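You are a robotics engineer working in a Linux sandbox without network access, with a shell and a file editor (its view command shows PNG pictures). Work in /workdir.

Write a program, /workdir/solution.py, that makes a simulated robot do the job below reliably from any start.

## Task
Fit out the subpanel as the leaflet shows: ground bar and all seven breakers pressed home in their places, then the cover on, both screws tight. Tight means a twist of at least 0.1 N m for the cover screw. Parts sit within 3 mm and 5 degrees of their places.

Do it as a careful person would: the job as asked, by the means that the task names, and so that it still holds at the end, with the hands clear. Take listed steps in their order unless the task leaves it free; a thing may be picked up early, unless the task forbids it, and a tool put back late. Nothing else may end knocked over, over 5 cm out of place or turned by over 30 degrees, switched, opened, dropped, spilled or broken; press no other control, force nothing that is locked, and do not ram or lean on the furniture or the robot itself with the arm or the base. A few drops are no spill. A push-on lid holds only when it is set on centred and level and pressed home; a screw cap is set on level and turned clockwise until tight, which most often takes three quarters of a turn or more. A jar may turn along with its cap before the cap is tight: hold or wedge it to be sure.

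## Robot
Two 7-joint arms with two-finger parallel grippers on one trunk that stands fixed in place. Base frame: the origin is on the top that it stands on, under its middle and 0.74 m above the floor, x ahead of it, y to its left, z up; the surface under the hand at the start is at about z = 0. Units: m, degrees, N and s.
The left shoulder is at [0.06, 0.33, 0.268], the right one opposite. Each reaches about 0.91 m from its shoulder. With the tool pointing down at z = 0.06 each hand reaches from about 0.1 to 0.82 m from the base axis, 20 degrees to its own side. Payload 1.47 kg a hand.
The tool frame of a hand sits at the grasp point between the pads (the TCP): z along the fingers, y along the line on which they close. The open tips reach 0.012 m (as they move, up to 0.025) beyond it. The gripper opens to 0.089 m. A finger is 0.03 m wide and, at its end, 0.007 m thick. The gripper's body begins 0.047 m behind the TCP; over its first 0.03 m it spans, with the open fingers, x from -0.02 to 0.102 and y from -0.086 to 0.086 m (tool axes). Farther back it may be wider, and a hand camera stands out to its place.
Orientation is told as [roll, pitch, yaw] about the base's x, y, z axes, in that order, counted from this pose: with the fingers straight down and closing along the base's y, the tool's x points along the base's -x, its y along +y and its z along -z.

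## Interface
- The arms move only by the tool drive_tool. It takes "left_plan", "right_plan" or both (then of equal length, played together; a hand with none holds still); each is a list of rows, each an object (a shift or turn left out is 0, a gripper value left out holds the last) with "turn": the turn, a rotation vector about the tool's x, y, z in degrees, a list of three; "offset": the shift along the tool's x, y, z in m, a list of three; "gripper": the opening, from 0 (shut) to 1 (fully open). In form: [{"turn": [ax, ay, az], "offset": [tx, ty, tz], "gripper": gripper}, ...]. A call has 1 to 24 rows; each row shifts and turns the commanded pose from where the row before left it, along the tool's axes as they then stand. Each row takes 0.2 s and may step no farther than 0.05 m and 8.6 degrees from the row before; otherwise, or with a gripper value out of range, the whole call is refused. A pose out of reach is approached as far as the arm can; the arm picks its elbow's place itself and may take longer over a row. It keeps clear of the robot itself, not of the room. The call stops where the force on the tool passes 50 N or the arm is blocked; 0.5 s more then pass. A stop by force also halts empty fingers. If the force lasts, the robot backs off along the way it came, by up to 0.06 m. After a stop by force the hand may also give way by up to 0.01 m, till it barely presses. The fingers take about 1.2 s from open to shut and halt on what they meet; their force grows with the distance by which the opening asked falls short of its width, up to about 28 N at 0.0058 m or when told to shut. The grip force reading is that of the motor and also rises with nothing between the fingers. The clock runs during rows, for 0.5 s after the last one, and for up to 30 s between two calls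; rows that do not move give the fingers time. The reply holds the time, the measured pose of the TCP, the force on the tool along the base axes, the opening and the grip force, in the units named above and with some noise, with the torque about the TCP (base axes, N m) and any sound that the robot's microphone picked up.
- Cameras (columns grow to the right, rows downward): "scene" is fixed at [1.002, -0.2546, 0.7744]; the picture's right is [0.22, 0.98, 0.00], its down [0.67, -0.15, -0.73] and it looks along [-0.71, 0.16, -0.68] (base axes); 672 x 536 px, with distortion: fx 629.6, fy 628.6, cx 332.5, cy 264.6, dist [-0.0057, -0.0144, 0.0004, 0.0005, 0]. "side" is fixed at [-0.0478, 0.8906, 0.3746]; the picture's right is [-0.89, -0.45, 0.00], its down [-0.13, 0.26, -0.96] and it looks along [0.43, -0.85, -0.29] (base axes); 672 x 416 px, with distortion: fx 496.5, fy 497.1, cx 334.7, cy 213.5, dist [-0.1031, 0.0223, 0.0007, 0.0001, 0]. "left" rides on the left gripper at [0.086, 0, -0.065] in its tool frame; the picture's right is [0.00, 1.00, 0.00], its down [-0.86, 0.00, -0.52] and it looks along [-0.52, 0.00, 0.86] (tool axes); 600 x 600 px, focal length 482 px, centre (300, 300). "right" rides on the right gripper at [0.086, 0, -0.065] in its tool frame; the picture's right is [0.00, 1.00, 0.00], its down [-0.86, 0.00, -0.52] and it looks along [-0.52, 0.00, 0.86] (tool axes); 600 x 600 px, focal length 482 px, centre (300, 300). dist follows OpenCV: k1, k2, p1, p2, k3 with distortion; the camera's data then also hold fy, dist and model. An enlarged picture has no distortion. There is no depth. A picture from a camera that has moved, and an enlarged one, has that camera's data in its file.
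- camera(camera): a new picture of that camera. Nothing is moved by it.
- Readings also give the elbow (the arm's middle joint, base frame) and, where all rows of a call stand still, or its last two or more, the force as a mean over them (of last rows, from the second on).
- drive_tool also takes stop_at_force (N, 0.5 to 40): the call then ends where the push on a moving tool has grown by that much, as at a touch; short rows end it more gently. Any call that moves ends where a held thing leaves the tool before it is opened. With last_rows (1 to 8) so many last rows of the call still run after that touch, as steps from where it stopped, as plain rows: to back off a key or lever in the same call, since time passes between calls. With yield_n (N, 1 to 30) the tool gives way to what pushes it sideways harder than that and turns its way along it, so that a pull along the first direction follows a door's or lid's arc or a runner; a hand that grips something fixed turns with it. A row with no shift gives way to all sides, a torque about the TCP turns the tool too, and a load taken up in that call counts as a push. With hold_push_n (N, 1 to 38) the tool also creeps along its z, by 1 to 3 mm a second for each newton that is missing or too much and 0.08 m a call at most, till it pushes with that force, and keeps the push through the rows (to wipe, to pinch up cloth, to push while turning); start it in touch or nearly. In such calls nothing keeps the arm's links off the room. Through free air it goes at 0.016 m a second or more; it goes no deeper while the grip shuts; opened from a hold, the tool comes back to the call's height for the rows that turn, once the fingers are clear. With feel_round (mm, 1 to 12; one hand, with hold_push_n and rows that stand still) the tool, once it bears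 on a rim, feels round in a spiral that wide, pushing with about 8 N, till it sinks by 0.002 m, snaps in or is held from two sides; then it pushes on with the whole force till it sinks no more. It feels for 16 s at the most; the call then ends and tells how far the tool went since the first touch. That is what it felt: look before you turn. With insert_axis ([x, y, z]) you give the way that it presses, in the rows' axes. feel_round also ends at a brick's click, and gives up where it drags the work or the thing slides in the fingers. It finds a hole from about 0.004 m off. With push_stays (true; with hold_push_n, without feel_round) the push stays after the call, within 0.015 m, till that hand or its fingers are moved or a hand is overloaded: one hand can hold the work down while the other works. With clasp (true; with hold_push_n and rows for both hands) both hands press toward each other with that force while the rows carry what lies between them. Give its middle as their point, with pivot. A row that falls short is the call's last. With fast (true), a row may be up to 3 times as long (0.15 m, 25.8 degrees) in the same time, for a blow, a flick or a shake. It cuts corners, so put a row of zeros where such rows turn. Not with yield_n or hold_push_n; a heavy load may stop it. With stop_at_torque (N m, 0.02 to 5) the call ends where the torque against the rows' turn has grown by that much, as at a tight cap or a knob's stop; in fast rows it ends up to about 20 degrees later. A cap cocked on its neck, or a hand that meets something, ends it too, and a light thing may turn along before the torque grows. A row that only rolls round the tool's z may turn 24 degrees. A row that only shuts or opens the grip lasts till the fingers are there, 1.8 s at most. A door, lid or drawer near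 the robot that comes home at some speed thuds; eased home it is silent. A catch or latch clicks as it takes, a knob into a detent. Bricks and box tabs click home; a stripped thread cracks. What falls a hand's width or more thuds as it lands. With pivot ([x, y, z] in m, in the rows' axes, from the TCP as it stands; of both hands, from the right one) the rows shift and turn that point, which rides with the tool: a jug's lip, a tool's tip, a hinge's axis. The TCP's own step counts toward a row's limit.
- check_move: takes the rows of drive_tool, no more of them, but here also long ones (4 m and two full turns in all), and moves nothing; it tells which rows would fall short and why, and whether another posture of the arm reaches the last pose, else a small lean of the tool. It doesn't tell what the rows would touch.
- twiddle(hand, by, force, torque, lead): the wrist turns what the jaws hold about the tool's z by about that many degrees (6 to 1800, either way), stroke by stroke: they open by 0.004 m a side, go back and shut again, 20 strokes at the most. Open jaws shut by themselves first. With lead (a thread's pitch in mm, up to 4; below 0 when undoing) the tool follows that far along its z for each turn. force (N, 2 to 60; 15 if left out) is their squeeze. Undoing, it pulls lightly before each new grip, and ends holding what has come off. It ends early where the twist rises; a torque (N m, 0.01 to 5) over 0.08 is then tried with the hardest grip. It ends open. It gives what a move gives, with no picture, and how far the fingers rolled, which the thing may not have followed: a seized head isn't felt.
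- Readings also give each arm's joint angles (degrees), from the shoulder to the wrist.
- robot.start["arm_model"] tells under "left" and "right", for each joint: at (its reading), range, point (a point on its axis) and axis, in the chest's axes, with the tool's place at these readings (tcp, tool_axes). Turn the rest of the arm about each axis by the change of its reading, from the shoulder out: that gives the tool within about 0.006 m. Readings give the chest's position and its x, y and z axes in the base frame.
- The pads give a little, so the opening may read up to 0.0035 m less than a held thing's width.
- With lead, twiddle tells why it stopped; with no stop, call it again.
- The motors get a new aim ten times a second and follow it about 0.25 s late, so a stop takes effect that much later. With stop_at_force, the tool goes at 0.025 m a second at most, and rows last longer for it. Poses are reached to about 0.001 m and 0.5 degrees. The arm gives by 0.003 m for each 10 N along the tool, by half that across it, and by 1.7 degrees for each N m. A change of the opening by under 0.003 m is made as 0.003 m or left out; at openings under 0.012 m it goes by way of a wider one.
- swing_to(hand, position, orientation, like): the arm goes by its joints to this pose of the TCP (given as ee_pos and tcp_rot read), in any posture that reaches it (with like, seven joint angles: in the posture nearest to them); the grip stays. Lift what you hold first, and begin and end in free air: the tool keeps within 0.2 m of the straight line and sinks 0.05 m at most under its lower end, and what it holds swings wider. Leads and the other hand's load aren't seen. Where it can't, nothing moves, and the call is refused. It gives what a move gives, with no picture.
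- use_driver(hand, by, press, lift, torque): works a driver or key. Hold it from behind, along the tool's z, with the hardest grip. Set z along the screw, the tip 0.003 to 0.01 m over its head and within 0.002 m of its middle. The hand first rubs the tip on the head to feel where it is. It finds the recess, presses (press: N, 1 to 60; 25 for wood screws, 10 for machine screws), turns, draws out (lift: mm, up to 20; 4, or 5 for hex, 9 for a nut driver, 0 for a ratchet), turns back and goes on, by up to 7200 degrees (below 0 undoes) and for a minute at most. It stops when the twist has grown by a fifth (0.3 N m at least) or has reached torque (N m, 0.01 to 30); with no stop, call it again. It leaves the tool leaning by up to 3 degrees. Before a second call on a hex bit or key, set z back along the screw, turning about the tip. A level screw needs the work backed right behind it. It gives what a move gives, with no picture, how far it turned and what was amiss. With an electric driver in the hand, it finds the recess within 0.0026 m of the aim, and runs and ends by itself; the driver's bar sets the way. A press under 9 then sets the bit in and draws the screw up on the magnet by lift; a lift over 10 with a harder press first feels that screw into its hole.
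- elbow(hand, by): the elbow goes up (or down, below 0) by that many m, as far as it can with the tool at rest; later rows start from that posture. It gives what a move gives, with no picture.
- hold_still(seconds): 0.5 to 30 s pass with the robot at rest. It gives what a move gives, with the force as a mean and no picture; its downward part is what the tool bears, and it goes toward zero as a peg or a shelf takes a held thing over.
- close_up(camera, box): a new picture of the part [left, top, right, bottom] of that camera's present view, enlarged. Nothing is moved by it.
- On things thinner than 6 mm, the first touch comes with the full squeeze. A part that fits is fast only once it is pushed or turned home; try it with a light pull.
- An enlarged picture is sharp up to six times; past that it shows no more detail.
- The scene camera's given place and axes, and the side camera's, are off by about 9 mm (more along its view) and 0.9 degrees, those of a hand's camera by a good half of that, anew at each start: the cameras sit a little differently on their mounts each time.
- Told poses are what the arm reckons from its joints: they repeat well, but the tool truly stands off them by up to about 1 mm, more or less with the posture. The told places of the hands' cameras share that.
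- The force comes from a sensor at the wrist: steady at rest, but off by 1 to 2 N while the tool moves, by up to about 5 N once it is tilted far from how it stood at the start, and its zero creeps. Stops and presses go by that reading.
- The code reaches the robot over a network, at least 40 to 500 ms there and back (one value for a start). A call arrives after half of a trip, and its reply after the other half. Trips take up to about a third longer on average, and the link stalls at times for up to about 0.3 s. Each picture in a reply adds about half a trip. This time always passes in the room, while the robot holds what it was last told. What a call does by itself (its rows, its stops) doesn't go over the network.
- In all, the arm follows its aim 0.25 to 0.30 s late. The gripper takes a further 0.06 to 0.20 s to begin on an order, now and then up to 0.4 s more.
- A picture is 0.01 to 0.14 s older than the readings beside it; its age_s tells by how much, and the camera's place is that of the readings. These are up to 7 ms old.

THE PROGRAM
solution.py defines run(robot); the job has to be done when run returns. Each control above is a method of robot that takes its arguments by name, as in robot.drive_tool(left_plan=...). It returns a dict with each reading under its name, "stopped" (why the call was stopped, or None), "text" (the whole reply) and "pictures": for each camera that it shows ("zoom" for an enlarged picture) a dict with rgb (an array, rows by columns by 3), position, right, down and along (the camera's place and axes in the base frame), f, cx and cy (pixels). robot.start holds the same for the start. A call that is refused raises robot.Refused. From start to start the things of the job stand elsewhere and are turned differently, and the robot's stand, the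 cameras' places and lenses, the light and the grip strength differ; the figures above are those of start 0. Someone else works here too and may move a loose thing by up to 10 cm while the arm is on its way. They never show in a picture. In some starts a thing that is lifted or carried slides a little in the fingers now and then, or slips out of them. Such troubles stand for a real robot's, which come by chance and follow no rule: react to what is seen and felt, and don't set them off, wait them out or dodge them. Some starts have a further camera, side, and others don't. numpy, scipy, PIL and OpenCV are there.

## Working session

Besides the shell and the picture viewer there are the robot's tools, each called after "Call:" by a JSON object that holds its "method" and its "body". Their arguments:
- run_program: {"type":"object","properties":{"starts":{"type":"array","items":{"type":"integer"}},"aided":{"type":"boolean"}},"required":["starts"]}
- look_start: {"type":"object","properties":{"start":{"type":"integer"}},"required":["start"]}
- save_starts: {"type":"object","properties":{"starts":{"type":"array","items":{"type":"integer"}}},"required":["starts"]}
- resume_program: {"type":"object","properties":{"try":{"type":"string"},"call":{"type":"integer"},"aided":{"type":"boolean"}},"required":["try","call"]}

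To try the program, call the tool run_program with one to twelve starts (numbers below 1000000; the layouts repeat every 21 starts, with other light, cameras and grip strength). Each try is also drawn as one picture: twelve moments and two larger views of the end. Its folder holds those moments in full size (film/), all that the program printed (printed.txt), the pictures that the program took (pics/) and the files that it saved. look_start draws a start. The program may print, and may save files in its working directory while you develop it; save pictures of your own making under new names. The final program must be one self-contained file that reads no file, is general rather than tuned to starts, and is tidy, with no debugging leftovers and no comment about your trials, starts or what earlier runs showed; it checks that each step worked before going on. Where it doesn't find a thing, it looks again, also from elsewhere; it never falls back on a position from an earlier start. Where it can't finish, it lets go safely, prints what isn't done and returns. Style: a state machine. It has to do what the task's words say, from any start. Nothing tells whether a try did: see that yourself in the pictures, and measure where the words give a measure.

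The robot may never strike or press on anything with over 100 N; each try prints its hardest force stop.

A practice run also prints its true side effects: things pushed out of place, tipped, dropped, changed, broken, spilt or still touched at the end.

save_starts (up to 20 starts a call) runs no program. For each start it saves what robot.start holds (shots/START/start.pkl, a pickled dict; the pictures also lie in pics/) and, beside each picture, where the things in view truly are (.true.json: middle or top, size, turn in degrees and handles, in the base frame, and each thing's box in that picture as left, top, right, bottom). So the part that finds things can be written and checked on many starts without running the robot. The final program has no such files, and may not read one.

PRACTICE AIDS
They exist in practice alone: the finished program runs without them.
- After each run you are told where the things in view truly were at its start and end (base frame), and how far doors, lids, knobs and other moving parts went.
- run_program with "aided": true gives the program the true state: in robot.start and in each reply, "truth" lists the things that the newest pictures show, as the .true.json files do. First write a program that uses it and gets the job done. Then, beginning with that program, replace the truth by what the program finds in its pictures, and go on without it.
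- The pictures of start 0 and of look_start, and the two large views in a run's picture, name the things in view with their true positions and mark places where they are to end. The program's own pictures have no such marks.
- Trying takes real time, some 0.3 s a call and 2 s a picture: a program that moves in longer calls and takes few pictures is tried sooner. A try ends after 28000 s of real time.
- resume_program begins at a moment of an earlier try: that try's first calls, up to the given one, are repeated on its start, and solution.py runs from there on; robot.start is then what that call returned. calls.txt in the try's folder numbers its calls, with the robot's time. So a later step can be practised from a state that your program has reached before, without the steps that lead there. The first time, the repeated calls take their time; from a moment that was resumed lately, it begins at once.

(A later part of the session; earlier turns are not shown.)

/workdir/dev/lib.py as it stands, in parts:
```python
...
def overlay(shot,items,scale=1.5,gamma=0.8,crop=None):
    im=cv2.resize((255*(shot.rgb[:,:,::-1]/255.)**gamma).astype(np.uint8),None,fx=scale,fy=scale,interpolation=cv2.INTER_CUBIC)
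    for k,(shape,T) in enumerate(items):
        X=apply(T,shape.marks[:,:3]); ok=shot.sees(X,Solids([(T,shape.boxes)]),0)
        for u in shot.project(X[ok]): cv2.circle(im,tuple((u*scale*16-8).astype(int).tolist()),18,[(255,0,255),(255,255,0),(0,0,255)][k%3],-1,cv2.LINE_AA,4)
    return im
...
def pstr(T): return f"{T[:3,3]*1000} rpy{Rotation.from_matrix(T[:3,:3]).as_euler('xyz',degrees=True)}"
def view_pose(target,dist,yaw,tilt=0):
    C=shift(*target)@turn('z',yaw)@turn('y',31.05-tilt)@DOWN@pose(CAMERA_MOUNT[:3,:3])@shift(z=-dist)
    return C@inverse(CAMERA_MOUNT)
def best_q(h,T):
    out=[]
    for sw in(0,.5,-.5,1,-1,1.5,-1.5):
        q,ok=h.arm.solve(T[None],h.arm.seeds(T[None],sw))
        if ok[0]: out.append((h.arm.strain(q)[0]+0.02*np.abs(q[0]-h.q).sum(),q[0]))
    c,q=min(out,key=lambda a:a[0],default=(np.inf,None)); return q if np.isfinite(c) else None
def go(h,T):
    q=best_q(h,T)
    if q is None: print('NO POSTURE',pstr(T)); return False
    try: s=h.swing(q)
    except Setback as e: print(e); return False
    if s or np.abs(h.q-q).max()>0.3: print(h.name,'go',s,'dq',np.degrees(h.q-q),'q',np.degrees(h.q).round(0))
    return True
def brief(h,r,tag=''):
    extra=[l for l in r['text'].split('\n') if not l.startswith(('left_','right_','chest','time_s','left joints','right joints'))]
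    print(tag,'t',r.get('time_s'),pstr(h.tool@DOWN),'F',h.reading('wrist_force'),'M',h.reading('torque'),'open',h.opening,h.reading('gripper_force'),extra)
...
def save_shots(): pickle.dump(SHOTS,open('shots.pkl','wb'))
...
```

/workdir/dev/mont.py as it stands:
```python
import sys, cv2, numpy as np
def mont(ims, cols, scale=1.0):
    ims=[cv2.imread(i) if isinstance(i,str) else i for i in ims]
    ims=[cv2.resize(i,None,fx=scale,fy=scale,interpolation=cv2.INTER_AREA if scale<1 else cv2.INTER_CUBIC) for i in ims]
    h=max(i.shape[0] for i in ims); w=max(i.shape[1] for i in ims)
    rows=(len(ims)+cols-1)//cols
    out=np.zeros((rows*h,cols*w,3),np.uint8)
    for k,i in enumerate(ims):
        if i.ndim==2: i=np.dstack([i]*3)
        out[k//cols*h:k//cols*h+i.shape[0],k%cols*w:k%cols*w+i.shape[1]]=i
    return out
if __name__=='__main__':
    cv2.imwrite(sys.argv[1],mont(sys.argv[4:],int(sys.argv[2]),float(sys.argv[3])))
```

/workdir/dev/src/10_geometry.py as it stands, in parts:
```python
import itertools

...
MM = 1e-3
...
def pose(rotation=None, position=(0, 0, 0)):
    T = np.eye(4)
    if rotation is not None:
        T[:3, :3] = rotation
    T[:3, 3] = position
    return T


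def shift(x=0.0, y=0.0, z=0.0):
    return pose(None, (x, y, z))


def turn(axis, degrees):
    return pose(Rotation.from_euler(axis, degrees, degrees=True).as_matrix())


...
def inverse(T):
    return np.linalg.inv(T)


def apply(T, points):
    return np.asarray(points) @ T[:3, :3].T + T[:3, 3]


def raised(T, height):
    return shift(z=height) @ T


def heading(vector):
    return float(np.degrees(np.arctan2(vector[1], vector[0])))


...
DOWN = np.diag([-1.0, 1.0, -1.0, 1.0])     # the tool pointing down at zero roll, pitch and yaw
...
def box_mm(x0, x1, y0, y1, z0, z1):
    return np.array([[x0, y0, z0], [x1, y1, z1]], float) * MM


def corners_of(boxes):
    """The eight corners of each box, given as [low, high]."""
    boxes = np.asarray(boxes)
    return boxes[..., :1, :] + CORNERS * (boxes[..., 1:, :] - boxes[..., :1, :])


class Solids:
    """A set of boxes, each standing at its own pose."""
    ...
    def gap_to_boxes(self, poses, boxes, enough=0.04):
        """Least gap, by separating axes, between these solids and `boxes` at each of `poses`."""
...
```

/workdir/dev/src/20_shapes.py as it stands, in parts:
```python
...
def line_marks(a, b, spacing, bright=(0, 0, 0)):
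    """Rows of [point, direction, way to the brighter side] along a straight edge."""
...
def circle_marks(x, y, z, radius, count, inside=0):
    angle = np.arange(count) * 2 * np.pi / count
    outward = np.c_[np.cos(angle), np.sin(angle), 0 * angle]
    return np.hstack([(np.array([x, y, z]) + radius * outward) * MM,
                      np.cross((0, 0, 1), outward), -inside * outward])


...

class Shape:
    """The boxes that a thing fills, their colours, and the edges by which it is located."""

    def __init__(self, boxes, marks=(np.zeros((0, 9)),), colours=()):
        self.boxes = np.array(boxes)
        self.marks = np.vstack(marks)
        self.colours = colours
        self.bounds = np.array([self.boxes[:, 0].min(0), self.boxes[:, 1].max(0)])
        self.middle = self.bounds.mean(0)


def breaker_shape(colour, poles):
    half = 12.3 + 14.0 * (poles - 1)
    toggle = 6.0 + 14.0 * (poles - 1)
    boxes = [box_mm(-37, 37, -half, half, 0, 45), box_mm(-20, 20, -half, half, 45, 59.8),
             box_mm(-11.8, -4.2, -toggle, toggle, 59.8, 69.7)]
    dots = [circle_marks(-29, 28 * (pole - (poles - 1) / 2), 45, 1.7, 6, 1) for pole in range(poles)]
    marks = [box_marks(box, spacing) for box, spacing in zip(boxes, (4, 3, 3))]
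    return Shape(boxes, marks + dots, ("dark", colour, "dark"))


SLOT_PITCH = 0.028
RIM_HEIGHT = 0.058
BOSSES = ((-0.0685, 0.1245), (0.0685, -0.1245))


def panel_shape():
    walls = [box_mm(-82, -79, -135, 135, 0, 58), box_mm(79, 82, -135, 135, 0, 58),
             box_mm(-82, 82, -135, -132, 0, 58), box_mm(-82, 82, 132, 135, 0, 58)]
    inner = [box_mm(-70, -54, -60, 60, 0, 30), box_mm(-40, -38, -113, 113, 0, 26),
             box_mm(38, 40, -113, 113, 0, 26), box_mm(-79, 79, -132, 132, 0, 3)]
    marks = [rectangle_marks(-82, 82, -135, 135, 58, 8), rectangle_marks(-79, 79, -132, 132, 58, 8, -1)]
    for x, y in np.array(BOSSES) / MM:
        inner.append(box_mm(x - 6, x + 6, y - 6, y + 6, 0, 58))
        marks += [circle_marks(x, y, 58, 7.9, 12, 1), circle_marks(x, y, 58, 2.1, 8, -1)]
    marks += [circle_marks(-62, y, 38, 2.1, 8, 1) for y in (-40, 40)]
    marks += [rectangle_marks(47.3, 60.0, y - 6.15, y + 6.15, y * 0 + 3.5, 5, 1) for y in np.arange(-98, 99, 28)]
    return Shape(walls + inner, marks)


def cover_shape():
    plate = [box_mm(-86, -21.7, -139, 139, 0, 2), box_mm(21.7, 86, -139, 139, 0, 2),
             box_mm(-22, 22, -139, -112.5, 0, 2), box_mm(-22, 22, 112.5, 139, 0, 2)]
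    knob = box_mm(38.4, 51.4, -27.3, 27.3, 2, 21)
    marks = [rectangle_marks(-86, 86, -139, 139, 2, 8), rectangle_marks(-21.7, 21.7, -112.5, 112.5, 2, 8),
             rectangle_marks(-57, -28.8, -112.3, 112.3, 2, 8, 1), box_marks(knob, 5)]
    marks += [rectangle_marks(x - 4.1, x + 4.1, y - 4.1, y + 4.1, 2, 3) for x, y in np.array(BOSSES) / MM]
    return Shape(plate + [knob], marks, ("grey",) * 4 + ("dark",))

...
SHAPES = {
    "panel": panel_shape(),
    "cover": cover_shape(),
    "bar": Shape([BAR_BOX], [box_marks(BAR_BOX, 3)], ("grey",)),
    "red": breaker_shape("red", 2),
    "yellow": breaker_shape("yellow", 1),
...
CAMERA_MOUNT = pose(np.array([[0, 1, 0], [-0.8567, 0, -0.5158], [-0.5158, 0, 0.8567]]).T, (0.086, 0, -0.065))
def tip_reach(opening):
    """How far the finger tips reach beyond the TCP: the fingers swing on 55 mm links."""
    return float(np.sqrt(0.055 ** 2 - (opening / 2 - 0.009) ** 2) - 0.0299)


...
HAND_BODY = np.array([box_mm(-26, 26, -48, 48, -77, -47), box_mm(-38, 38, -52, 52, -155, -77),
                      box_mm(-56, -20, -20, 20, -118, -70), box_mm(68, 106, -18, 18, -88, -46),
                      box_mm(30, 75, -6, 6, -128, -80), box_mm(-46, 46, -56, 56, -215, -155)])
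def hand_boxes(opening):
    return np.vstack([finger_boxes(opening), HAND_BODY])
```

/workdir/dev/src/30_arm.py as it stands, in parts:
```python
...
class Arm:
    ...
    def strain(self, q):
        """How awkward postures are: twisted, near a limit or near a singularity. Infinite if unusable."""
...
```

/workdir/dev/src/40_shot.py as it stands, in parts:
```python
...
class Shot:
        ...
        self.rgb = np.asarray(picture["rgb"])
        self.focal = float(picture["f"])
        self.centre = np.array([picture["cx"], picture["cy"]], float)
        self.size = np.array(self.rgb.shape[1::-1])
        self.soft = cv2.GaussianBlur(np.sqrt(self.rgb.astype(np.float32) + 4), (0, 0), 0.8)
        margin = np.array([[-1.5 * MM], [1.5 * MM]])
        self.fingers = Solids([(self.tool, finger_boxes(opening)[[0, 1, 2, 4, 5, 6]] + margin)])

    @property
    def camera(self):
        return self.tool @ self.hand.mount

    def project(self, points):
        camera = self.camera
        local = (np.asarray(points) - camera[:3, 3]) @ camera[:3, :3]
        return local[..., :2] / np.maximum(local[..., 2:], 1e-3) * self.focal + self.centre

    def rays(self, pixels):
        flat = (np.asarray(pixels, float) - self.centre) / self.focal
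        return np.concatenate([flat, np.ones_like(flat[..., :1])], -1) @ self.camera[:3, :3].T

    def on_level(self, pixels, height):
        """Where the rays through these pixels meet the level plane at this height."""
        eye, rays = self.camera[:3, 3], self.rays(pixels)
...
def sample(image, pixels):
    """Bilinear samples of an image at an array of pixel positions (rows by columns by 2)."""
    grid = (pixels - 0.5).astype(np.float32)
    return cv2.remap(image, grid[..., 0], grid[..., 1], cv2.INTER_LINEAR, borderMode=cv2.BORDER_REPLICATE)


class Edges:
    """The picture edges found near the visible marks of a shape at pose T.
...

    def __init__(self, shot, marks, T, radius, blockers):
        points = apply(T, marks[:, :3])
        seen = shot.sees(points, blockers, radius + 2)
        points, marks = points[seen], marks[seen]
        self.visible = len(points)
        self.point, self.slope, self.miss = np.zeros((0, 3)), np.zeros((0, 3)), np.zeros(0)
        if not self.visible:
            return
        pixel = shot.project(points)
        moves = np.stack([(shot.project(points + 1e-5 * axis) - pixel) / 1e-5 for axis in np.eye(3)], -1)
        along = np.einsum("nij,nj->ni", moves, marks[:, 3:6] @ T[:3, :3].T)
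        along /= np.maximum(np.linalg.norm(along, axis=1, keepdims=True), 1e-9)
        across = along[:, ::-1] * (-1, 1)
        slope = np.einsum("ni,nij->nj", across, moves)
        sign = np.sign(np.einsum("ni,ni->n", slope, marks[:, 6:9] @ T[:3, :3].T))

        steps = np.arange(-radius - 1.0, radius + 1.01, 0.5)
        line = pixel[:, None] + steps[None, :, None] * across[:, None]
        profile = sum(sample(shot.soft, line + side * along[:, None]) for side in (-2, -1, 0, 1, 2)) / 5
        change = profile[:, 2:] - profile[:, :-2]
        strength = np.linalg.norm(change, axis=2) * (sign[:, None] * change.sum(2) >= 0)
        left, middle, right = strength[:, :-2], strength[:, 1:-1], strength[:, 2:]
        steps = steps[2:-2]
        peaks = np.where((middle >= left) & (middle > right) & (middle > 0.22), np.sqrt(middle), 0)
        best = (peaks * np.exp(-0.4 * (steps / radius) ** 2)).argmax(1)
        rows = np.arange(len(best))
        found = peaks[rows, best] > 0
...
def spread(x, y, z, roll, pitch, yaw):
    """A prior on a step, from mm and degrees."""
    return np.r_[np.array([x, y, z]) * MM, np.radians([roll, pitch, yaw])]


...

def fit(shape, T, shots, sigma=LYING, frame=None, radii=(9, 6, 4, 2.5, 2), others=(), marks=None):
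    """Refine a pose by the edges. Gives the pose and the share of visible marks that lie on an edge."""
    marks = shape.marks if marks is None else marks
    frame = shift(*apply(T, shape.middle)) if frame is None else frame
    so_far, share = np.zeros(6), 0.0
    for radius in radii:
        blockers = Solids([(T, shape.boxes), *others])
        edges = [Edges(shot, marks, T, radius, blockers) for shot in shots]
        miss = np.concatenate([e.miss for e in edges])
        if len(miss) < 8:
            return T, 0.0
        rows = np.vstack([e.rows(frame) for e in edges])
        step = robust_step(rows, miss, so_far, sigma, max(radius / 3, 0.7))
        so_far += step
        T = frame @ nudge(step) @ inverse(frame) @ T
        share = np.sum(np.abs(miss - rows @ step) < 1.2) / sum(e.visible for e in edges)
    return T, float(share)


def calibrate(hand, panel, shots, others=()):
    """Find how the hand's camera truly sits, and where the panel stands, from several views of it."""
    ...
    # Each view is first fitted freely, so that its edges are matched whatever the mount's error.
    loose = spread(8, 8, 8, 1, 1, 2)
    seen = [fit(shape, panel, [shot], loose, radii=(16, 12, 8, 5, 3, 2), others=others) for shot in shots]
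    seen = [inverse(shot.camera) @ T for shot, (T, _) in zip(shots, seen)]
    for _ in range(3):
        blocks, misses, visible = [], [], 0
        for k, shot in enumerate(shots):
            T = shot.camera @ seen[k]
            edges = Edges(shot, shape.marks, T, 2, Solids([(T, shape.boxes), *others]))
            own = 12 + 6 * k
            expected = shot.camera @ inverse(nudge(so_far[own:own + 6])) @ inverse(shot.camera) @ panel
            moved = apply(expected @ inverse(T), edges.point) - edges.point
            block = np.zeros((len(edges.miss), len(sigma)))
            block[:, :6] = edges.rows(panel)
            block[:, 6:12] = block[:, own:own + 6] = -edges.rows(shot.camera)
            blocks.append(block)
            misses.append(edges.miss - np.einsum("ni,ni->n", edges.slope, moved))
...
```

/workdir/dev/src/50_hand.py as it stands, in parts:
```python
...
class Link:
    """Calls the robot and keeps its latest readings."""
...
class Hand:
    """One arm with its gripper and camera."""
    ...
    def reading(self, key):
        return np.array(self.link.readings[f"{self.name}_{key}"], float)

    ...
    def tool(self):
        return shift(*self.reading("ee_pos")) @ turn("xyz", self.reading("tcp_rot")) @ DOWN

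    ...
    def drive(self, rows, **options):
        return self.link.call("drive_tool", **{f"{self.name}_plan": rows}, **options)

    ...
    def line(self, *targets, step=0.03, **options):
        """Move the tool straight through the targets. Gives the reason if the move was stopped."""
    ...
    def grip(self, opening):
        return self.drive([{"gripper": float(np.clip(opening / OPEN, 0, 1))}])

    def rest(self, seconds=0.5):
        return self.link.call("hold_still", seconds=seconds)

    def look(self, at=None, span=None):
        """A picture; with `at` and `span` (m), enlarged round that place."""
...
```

View /workdir/v/a.png

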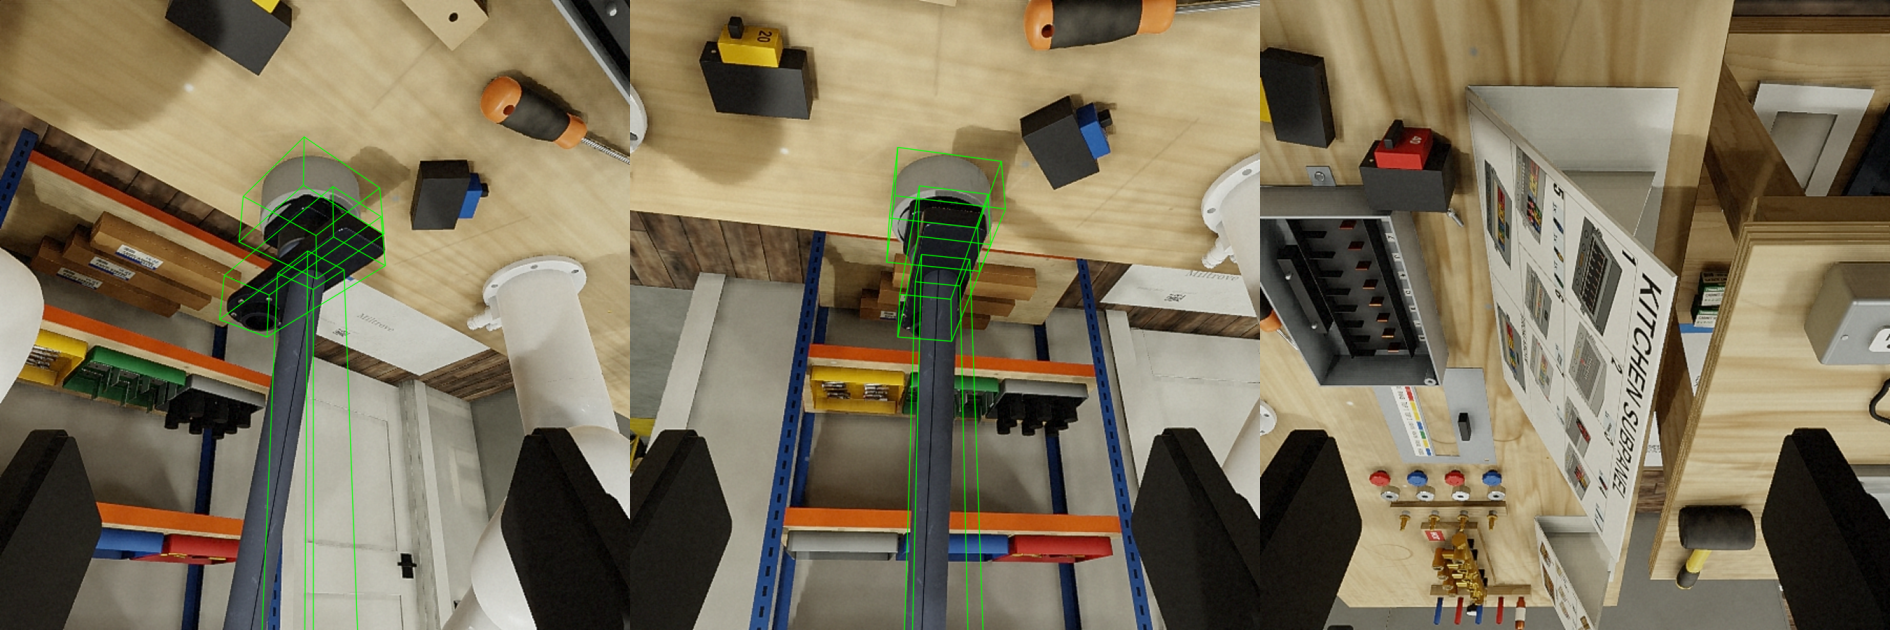

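```bash
cd /workdir
cd dev/src; python3 - <<'E'
s=open('20_shapes.py').read()
s=s.replace('''        self.middle = self.bounds.mean(0)
''','''        self.middle = self.bounds.mean(0)

    def marks_from(self, eye):
        """The marks to use when the shape is seen from `eye`, given in its own frame."""
        return self.marks

    def resting(self, up, x=0.0, y=0.0, yaw=0.0, floor=0.0):
        """The pose with the named axis ("+z", "-y", ...) upward and the middle above (x, y)."""
        tipped = UPWARD[up] @ shift(*-self.middle)
        return shift(x, y, floor - apply(tipped, corners_of(self.bounds))[:, 2].min()) @ turn("z", yaw) @ tipped


class ScrewShape(Shape):
    """A shank and a head, both round, so its marks are its outline as seen."""

    PARTS = ((2.8 * MM, 0.0, 20 * MM), (5.5 * MM, 20 * MM, 24 * MM))     # radius, from z, to z

    def __init__(self):
        super().__init__([box_mm(-2.4, 2.4, -2.4, 2.4, 0, 20), box_mm(-4.6, 4.6, -4.6, 4.6, 20, 24)],
                         colours=("grey", "grey"))

    def marks_from(self, eye):
        side = np.cross((0, 0, 1), eye)
        side /= np.linalg.norm(side)
        marks = []
        for radius, low, high in self.PARTS:
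            for way in (side, -side):
                marks.append(line_marks(radius * way + (0, 0, low), radius * way + (0, 0, high), 0.7 * MM, -way))
            for z, outward in ((low, -1), (high, 1)):
                ring = circle_marks(0, 0, z / MM, radius / MM - 0.5, 32, 1)
                facing = outward * (eye[2] - z) > 0
                ring = ring[(ring[:, :2] @ eye[:2] < 0) == facing]
                if not (z == high and low == 0):
                    ring[:, 6:] = (0, 0, -outward)
                    marks.append(ring)
        return np.vstack(marks)

    def resting(self, up, x=0.0, y=0.0, yaw=0.0, floor=0.0):
        """Lying on the edge of its head and on its tip, with the head towards `yaw`."""
        return shift(x, y, floor + 4.25 * MM) @ turn("z", yaw) @ turn("y", 81.3) @ shift(*-self.middle)


class BarShape(Shape):
    """Its faces mirror the bench when seen at a slant, so only the one that faces the eye is used."""

    def marks_from(self, eye):
        offset = eye - self.middle
        axis = np.argmax(np.abs(offset) * (1.0, 0.5, 1.0))
        level = self.bounds[int(offset[axis] > 0), axis]
        return self.marks[np.abs(self.marks[:, axis] - level) < 1e-6]
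''')
s=s.replace('''class Shape:''','''UPWARD = {"+z": np.eye(4), "-z": turn("x", 180), "+y": turn("x", 90), "-y": turn("x", -90),
          "+x": turn("y", -90), "-x": turn("y", 90)}


class Shape:''',1)
s=s.replace('"bar": Shape(','"screw": ScrewShape(),\n    "bar": BarShape(')
s=s.replace("box_mm(68, 106, -18, 18, -88, -46)","box_mm(68, 104, -17, 17, -92, -52)")
open('20_shapes.py','w').write(s)
s=open('40_shot.py').read()
s=s.replace('''    def __init__(self, shot, marks, T, radius, blockers):
        points''','''    def __init__(self, shot, shape, T, radius, blockers, image="soft"):
        marks = shape.marks_from(apply(inverse(T), shot.camera[:3, 3]))
        points''')
s=s.replace("sample(shot.soft, line + side * along[:, None]) for side in (-2, -1, 0, 1, 2)) / 5","sample(getattr(shot, image), line + side * along[:, None]) for side in (-2, -1, 0, 1, 2)) / 5\n        profile = np.atleast_3d(profile)")
s=s.replace("others=(), marks=None):","others=(), image=\"soft\"):").replace("    marks = shape.marks if marks is None else marks\n","").replace("Edges(shot, marks, T, radius, blockers) for","Edges(shot, shape, T, radius, blockers, image) for").replace("Edges(shot, shape.marks,","Edges(shot, shape,")
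s=s.replace('''    @property
    def camera(self):''','''    @property
    def cool(self):
        """Blue over red: high on bare metal and low on wood, in light and in shade alike."""
        level = np.log(cv2.GaussianBlur(self.rgb.astype(np.float32), (0, 0), 2.0) + 10)
        return 20 * (level[..., 2] - level[..., 0])

    @property
    def camera(self):''').replace("@property\n    def cool","@functools.cached_property\n    def cool")
open('40_shot.py','w').write(s)
s=open('10_geometry.py').read().replace("import itertools","import functools\nimport itertools")
open('10_geometry.py','w').write(s)
s=open('../lib.py').read().replace("X=apply(T,shape.marks[:,:3])","X=apply(T,shape.marks_from(apply(inverse(T),shot.camera[:3,3]))[:,:3])")
s+='''
def calib_views(h,P,az):
    shots=[]
    for tg,d,yaw,tilt in [((0,0,0),.40,180,0),((0,-.07,0),.36,200,-10),((-.015,.06,0),.34,180,25),((0,0,0),.36,90,-5),((0,0,0),.34,-100,35)]:
        if go(h,view_pose(apply(P,tg),d,yaw+az,tilt)): shots.append(h.look())
    P,sh=calibrate(h,P,shots); print(pstr(P),sh,pstr(inverse(CAMERA_MOUNT)@h.mount)); return P
def best_fit(shape,cands,shots,**k):
    T,sh=max((fit(shape,T,shots,**k) for T in cands),key=lambda a:a[1]); print('fit',pstr(T),round(sh,2)); return T
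def first_go(h,Ts):
    c=[(h.arm.strain(q[None])[0],i) for i,q in enumerate(best_q(h,T) for T in Ts) if q is not None]
    i=min(c)[1]; go(h,Ts[i]); return i
'''
open('../lib.py','w').write(s)
E
cd /workdir; cat > solution.py <<'E'
import sys; sys.path.insert(0,'/workdir/dev')
from lib import *
def run(robot):
    try: main(robot)
    finally: save_shots()
def main(robot):
    link=Link(robot); L=Hand(link,'left'); R=Hand(link,'right')
    go(L,shift(.3,.5,.3)@turn('z',180)@DOWN)
    PR=calib_views(R,shift(.345,-.06,0),0)
    go(R,shift(.3,-.45,.3)@turn('z',180)@DOWN)
    P=calib_views(L,shift(.345,-.06,0),0)
    # motion errors
    T0=shift(.35,.2,.2)@turn('z',180)@DOWN; go(L,T0); C=T0.copy(); print('swing',pstr(inverse(C)@L.tool))
    for o in ([0,0,.03],[0,0,0],[.03,0,0],[0,0,0],[.001,0,0],[.001,0,0],[0,.03,0],[0,.0005,0],[0,.0005,0],[0,0,-.03],[0,0,0],[0,0,0]):
        L.drive([{'offset':o}]); C=C@shift(*o); a=pstr(inverse(C)@L.tool); L.rest(); print(o,a,'|',pstr(inverse(C)@L.tool))
    bar=SHAPES['bar']; blue=SHAPES['blue']
    go(L,view_pose((.342,.167,0),.25,180)); s=L.look()
    RB=best_fit(blue,[blue.resting(u,.342,.167,11+a) for u in('+y','-y') for a in(0,90,180,270)],[s])
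    go(L,view_pose((.205,.322,0),.22,180)); s=L.look()
    B=best_fit(bar,[bar.resting('+x',.205,.322,-29+a) for a in(0,90)],[s])
    side=heading(B[:3,2]); go(L,view_pose((.205,.322,0),.2,side if abs(side)>90 else side+180,35)); s=L.look((.205,.322,0),.14)
    def dark(T):
        pts=apply(T,[(0,.04,0),(0,-.04,0)]); return sample(s.soft,s.project(pts)[None]).mean()
    B2=B@shift(z=.016)@turn('x',180); print('dark',dark(B),dark(B2))
    vis=[T for T in(B,B2) if apply(inverse(T),s.camera[:3,3])[2]<0][0]
    ref=sample(s.soft,s.project(apply(vis,[(0,.02,0),(0,-.02,0)]))[None]).mean(); print('ref',ref,dark(vis))
    B=vis if dark(vis)<0.75*ref else (B2 if vis is B else B)
    if B[2,0]<0: B=B@turn('z',180)
    print('bar',pstr(B))
    # grasp across H from above, near an end
    opts=[]
    for e in(1,-1):
        for f in(1,-1):
            G=pose(np.array([np.cross((0,0,f),(-1,0,0)),(0,0,f),(-1,0,0)]).T,(-.006+.0015+tip_reach(.016),e*(.055+.0155-.02),.008))
            for a in range(4):
                top=apply(RB,(0,0,.0225)); top[2]=.025; yaw=heading(RB[:3,0])+90*a
                U=shift(*top)@turn('z',yaw)@shift(0,e*((.037 if a%2 else .0375)+.026-.055),0)
                U=U@shift(x=-.006)@turn('y',-22)@shift(x=.006)
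                q1,q2=best_q(L,raised(B@G,.06)),best_q(L,raised(U@G,.05))
                if q1 is None or q2 is None: continue
                obst=Solids([(P,[box_mm(-82,82,-135,135,0,58)]),(RB,blue.boxes),(shift(.469,.221,0),[box_mm(-45,45,-45,45,0,55)]),(shift(.377,.319,0),[box_mm(-45,45,-45,45,0,25)]),(np.eye(4),[box_mm(0,700,-500,500,-50,0),box_mm(-10,130,260,400,0,300),box_mm(490,700,-260,170,0,260)])])
                gap=obst.gap_to_boxes((U@G)[None],hand_boxes(.028)).min()
                opts.append((np.abs(q1-q2).sum()*.1+L.arm.strain(np.array([q1,q2])).sum()+100*max(0,.003-gap)*10,gap,G,U))
    c,gap,G,U=min(opts,key=lambda o:o[0]); print('opt',c,gap,pstr(U))
    go(L,raised(B@G,.06)); L.grip(.032); L.line(B@G); brief(L,L.grip(0),'grip'); L.line(raised(B@G,.08)); brief(L,L.rest(),'lifted'); L.look()
    L.line(raised(B@G,.15)); go(L,raised(U@G,.10)); L.line(raised(U@G,.02)); L.look()
    print(L.line(raised(U@G,-.001),step=.002,stop_at_force=2)); brief(L,link.readings,'down')
    brief(L,L.grip(.028),'open'); L.look()
    back=-L.tool[:3,2]*(1,1,0); L.line(shift(*(.03*back))@L.tool,shift(*(.03*back))@raised(L.tool,.08)); L.look()
    U=shift(*apply(U,(-.006,0,0)))@turn('z',heading(U[:3,1])-90)@shift(x=.006)
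    Gs=[shift(z=.003+tip_reach(.012))@turn('z',a)@DOWN for a in(90,-90)]
    i=first_go(L,[raised(U@G,.07) for G in Gs]); s=L.look(); U=best_fit(bar,[U],[s]); 
    L.grip(.028); L.line(U@Gs[i]); brief(L,L.grip(0),'grip'); L.line(raised(L.tool,.1))
    seat=P@shift(-.062,0,.030); G=Gs[i]
    seats=[seat,seat@turn('z',180)]; seat=seats[first_go(L,[raised(S@G,.05) for S in seats])]
    s=L.look(); Bh,sh=fit(bar,s.tool@inverse(G),[s],spread(2,2,1,1,1,1)); G2=inverse(Bh)@s.tool; print('inhand',pstr(G2@inverse(G)),sh)
    L.line(raised(seat@G2,.012),step=.01); print('err',pstr(inverse(raised(seat@G2,.012))@L.tool)); L.look()
    for k in range(8):
        r=L.drive([{'offset':[0,0,.002]}]+[{}]*2); brief(L,r,f'h={(inverse(seat)@L.tool@inverse(G2))[2,3]*1000:.1f}')
        if r['stopped'] or abs(L.reading('wrist_force')[2])>6: break
    r=L.drive([{}]*10,hold_push_n=35); brief(L,r,f'push h={(inverse(seat)@L.tool@inverse(G2))[2,3]*1000:.1f}')
    L.line(raised(L.tool,.001)); brief(L,L.grip(.02),'open'); L.line(raised(L.tool,.08)); s=L.look(); Bh,sh=fit(bar,seat,[s],spread(3,3,3,1,1,3),others=[(P,SHAPES['panel'].boxes)]); print('seated',pstr(inverse(seat)@Bh),sh)
    go(L,shift(.3,.5,.3)@turn('z',180)@DOWN)
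    cover=SHAPES['cover']; go(R,view_pose((.436,-.387,0),.38,180)); s=R.look()
    C=best_fit(cover,[cover.resting('+z',.436,-.387,90*a) for a in range(4)],[s])
    Gs=[shift(.045,0,.004+tip_reach(.013))@turn('z',a)@DOWN for a in(90,-90)]; seat=PR@shift(z=.058)
    G=min(Gs,key=lambda G:sum(9 if q is None else R.arm.strain(q[None])[0] for q in(best_q(R,C@G),best_q(R,seat@G))))
    go(R,raised(C@G,.07)); R.grip(.03); s=R.look(); C=best_fit(cover,[C],[s]); R.line(C@G); brief(R,R.grip(0),'grip'); R.line(raised(C@G,.1),step=.015); brief(R,R.rest(),'lifted')
    s=R.look(); Ch,sh=fit(cover,s.tool@inverse(G),[s],spread(3,3,3,4,4,2)); print('inhand',pstr(inverse(Ch)@s.tool@inverse(G)),sh)
    go(R,raised(seat@G,.05)); s=R.look(); Ch,sh=fit(cover,s.tool@inverse(G),[s],spread(3,3,3,4,4,2)); G2=inverse(Ch)@s.tool; print('inhand',pstr(G2@inverse(G)),sh)
    R.line(raised(seat@G2,.01)); R.look(); print(R.line(raised(seat@G2,-.002),step=.002,stop_at_force=8)); brief(R,R.rest(),f'down {pstr(inverse(seat)@R.tool@inverse(G2))}')
    R.grip(.03); R.line(raised(R.tool,.08)); go(R,view_pose((.345,-.06,0),.42,180)); s=R.look(); Ch,sh=fit(cover,seat,[s]); print('cover',pstr(inverse(seat)@Ch),sh)
    go(R,shift(.3,-.45,.3)@turn('z',180)@DOWN)
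    pickle.dump(dict(P=P,PR=PR,L=L.mount,R=R.mount,start=robot.start),open('/workdir/dev/state14.pkl','wb'))
E
```

```text
(no output)
```

Call:
{"method": "run_program", "body": {"starts": [14]}}

```text
start 14: the program crashed; ended at 65 s after 51 calls; force stops 0; side effects: none; picture: runs/007_start14/film.png
truly, at the start (base frame, m): steel cover middle [0.436, -0.387, 0.011], turned 0.0 degrees; red double breaker middle [0.469, 0.221, 0.027], turned 12.0 degrees; yellow breaker middle [0.1, -0.106, 0.013], turned -41.0 degrees; yellow breaker middle [0.033, 0.16, 0.013], turned -160.0 degrees; blue breaker middle [0.108, 0.052, 0.013], turned 128.0 degrees; green breaker middle [0.377, 0.319, 0.013], turned -77.0 degrees; yellow breaker middle [0.578, 0.242, 0.013], turned -87.0 degrees; blue breaker middle [0.342, 0.167, 0.013], turned 11.0 degrees; ground bar middle [0.205, 0.322, 0.006], turned -29.0 degrees; cover screw middle [0.279, 0.282, 0.004], turned -164.0 degrees; cover screw middle [0.233, 0.216, 0.004], turned -173.0 degrees; subpanel leaflet middle [0.592, -0.051, 0.133], turned -96.0 degrees; subpanel screwdriver middle [0.215, -0.147, 0.015], turned -84.0 degrees; screw block middle [0.208, 0.068, 0.007], turned -90.0 degrees
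truly, at the end (base frame, m): steel cover middle [0.436, -0.387, 0.011], turned 0.0 degrees; red double breaker middle [0.469, 0.221, 0.027], turned 12.0 degrees; yellow breaker middle [0.1, -0.106, 0.013], turned -41.0 degrees; yellow breaker middle [0.033, 0.16, 0.013], turned -160.0 degrees; blue breaker middle [0.108, 0.052, 0.013], turned 128.0 degrees; green breaker middle [0.377, 0.319, 0.013], turned -77.0 degrees; yellow breaker middle [0.578, 0.242, 0.013], turned -87.0 degrees; blue breaker middle [0.342, 0.167, 0.013], turned 11.0 degrees; ground bar middle [0.205, 0.322, 0.006], turned -29.0 degrees; cover screw middle [0.279, 0.282, 0.004], turned -164.0 degrees; cover screw middle [0.233, 0.216, 0.004], turned -173.0 degrees; screw block middle [0.208, 0.068, 0.007], turned -90.0 degrees; blue handwheel middle [0.31, -0.537, 0.01], turned -90.0 degrees; red handwheel middle [0.24, -0.537, 0.01], turned -90.0 degrees; red handwheel middle [0.38, -0.537, 0.01], turned -90.0 degrees; bonnet nut middle [0.31, -0.607, 0.008], turned -90.0 degrees
y[-0.01 -0.05 -0.04] 0.9855548260013132 [-4.97 -3.15  1.63] rpy[-0.01  0.39 -0.54]
[344.23 -59.69  -0.09] rpy[ 0.   -0.02 -0.07] 0.983520105471325 [2.21 4.98 1.43] rpy[ 0.16 -0.44  0.05]
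swing [-0.1 -0.3  0.2] rpy[-0.1  0.2 -0.2]
[0, 0, 0.03] [-0.1 -0.4  0.3] rpy[ 0.   0.2 -0.2] | [-0.2 -0.4  0.1] rpy[ 0.   0.2 -0.2]
[0, 0, 0] [-0.2 -0.3  0.1] rpy[ 0.   0.2 -0.2] | [-0.2 -0.3  0.1] rpy[ 0.   0.2 -0.2]
[0.03, 0, 0] [ 0.4 -0.4  0.5] rpy[ 0.   0.1 -0.2] | [ 0.2 -0.3  0.3] rpy[ 0.   0.2 -0.2]
[0, 0, 0] [ 0.2 -0.3  0.3] rpy[ 0.   0.2 -0.2] | [ 0.2 -0.3  0.3] rpy[ 0.   0.2 -0.2]
[0.001, 0, 0] [-0.1  0.3  0.3] rpy[ 0.   0.2 -0.2] | [-0.1  0.3  0.2] rpy[ 0.   0.2 -0.2]
[0.001, 0, 0] [0.4 0.1 0.4] rpy[ 0.   0.2 -0.2] | [0.3 0.1 0.4] rpy[ 0.   0.2 -0.2]
[0, 0.03, 0] [-0.5  0.2 -0.2] rpy[ 0.   0.2 -0.3] | [-0.7 -0.1  0. ] rpy[ 0.   0.2 -0.2]
[0, 0.0005, 0] [0.3 0.1 0. ] rpy[ 0.   0.2 -0.2] | [0.2 0.1 0.1] rpy[ 0.   0.2 -0.2]
[0, 0.0005, 0] [ 0.2 -0.4  0.1] rpy[ 0.   0.2 -0.2] | [ 0.2 -0.4  0. ] rpy[ 0.   0.2 -0.2]
[0, 0, -0.03] [-0.9  0.1  0. ] rpy[-0.1  0.3 -0.2] | [-0.7  0.2  0.2] rpy[ 0.   0.2 -0.2]
[0, 0, 0] [-0.7  0.2  0.1] rpy[ 0.   0.2 -0.2] | [-0.7  0.2  0.1] rpy[ 0.   0.2 -0.2]
[0, 0, 0] [-0.7  0.2  0.1] rpy[ 0.   0.2 -0.2] | [-0.7  0.2  0.1] rpy[ 0.   0.2 -0.2]
fit [338.05 201.48  12.3 ] rpy[ -90.      0.   -175.83] 0.9
NO POSTURE [164.85 322.   119.95] rpy[180.   -31.05  -0.  ]
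solution.py:20: UserWarning: Gimbal lock detected. Setting third angle to zero since it is not possible to uniquely determine all angles.
  B=best_fit(bar,[bar.resting('+x',.205,.322,-29+a) for a in(0,90)],[s])
fit [212.   318.12   6.  ] rpy[-29. -90.   0.] 0.0
NO POSTURE [226.38 310.15 104.91] rpy[180.     3.95 -29.  ]
dark 8.614305 4.0764637
ref 4.0214024 8.614305
solution.py:4: UserWarning: Gimbal lock detected. Setting third angle to zero since it is not possible to uniquely determine all angles.
  try: main(robot)
bar [198.   325.88   6.  ] rpy[151. -90.   0.]
Traceback (most recent call last):
  File "solution.py", line 4, in run
    try: main(robot)
         ~~~~^^^^^^^
  File "solution.py", line 44, in main
    c,gap,G,U=min(opts,key=lambda o:o[0]); print('opt',c,gap,pstr(U))
              ~~~^^^^^^^^^^^^^^^^^^^^^^^^
ValueError: min() iterable argument is empty
```

```bash
cd /workdir; d=$(ls -d runs/* | tail -1); cat $d/printed.txt | cut -c1-230 | head -36
```

```text
[345.3  -60.19  -0.04] rpy[-0.01 -0.05 -0.04] 0.9855548260013132 [-4.97 -3.15  1.63] rpy[-0.01  0.39 -0.54]
[344.23 -59.69  -0.09] rpy[ 0.   -0.02 -0.07] 0.983520105471325 [2.21 4.98 1.43] rpy[ 0.16 -0.44  0.05]
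swing [-0.1 -0.3  0.2] rpy[-0.1  0.2 -0.2]
[0, 0, 0.03] [-0.1 -0.4  0.3] rpy[ 0.   0.2 -0.2] | [-0.2 -0.4  0.1] rpy[ 0.   0.2 -0.2]
[0, 0, 0] [-0.2 -0.3  0.1] rpy[ 0.   0.2 -0.2] | [-0.2 -0.3  0.1] rpy[ 0.   0.2 -0.2]
[0.03, 0, 0] [ 0.4 -0.4  0.5] rpy[ 0.   0.1 -0.2] | [ 0.2 -0.3  0.3] rpy[ 0.   0.2 -0.2]
[0, 0, 0] [ 0.2 -0.3  0.3] rpy[ 0.   0.2 -0.2] | [ 0.2 -0.3  0.3] rpy[ 0.   0.2 -0.2]
[0.001, 0, 0] [-0.1  0.3  0.3] rpy[ 0.   0.2 -0.2] | [-0.1  0.3  0.2] rpy[ 0.   0.2 -0.2]
[0.001, 0, 0] [0.4 0.1 0.4] rpy[ 0.   0.2 -0.2] | [0.3 0.1 0.4] rpy[ 0.   0.2 -0.2]
[0, 0.03, 0] [-0.5  0.2 -0.2] rpy[ 0.   0.2 -0.3] | [-0.7 -0.1  0. ] rpy[ 0.   0.2 -0.2]
[0, 0.0005, 0] [0.3 0.1 0. ] rpy[ 0.   0.2 -0.2] | [0.2 0.1 0.1] rpy[ 0.   0.2 -0.2]
[0, 0.0005, 0] [ 0.2 -0.4  0.1] rpy[ 0.   0.2 -0.2] | [ 0.2 -0.4  0. ] rpy[ 0.   0.2 -0.2]
[0, 0, -0.03] [-0.9  0.1  0. ] rpy[-0.1  0.3 -0.2] | [-0.7  0.2  0.2] rpy[ 0.   0.2 -0.2]
[0, 0, 0] [-0.7  0.2  0.1] rpy[ 0.   0.2 -0.2] | [-0.7  0.2  0.1] rpy[ 0.   0.2 -0.2]
[0, 0, 0] [-0.7  0.2  0.1] rpy[ 0.   0.2 -0.2] | [-0.7  0.2  0.1] rpy[ 0.   0.2 -0.2]
fit [338.05 201.48  12.3 ] rpy[ -90.      0.   -175.83] 0.9
NO POSTURE [164.85 322.   119.95] rpy[180.   -31.05  -0.  ]
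solution.py:20: UserWarning: Gimbal lock detected. Setting third angle to zero since it is not possible to uniquely determine all angles.
  B=best_fit(bar,[bar.resting('+x',.205,.322,-29+a) for a in(0,90)],[s])
fit [212.   318.12   6.  ] rpy[-29. -90.   0.] 0.0
NO POSTURE [226.38 310.15 104.91] rpy[180.     3.95 -29.  ]
dark 8.614305 4.0764637
ref 4.0214024 8.614305
solution.py:4: UserWarning: Gimbal lock detected. Setting third angle to zero since it is not possible to uniquely determine all angles.
  try: main(robot)
bar [198.   325.88   6.  ] rpy[151. -90.   0.]
Traceback (most recent call last):
  File "solution.py", line 4, in run
    try: main(robot)
         ~~~~^^^^^^^
  File "solution.py", line 44, in main
    c,gap,G,U=min(opts,key=lambda o:o[0]); print('opt',c,gap,pstr(U))
```

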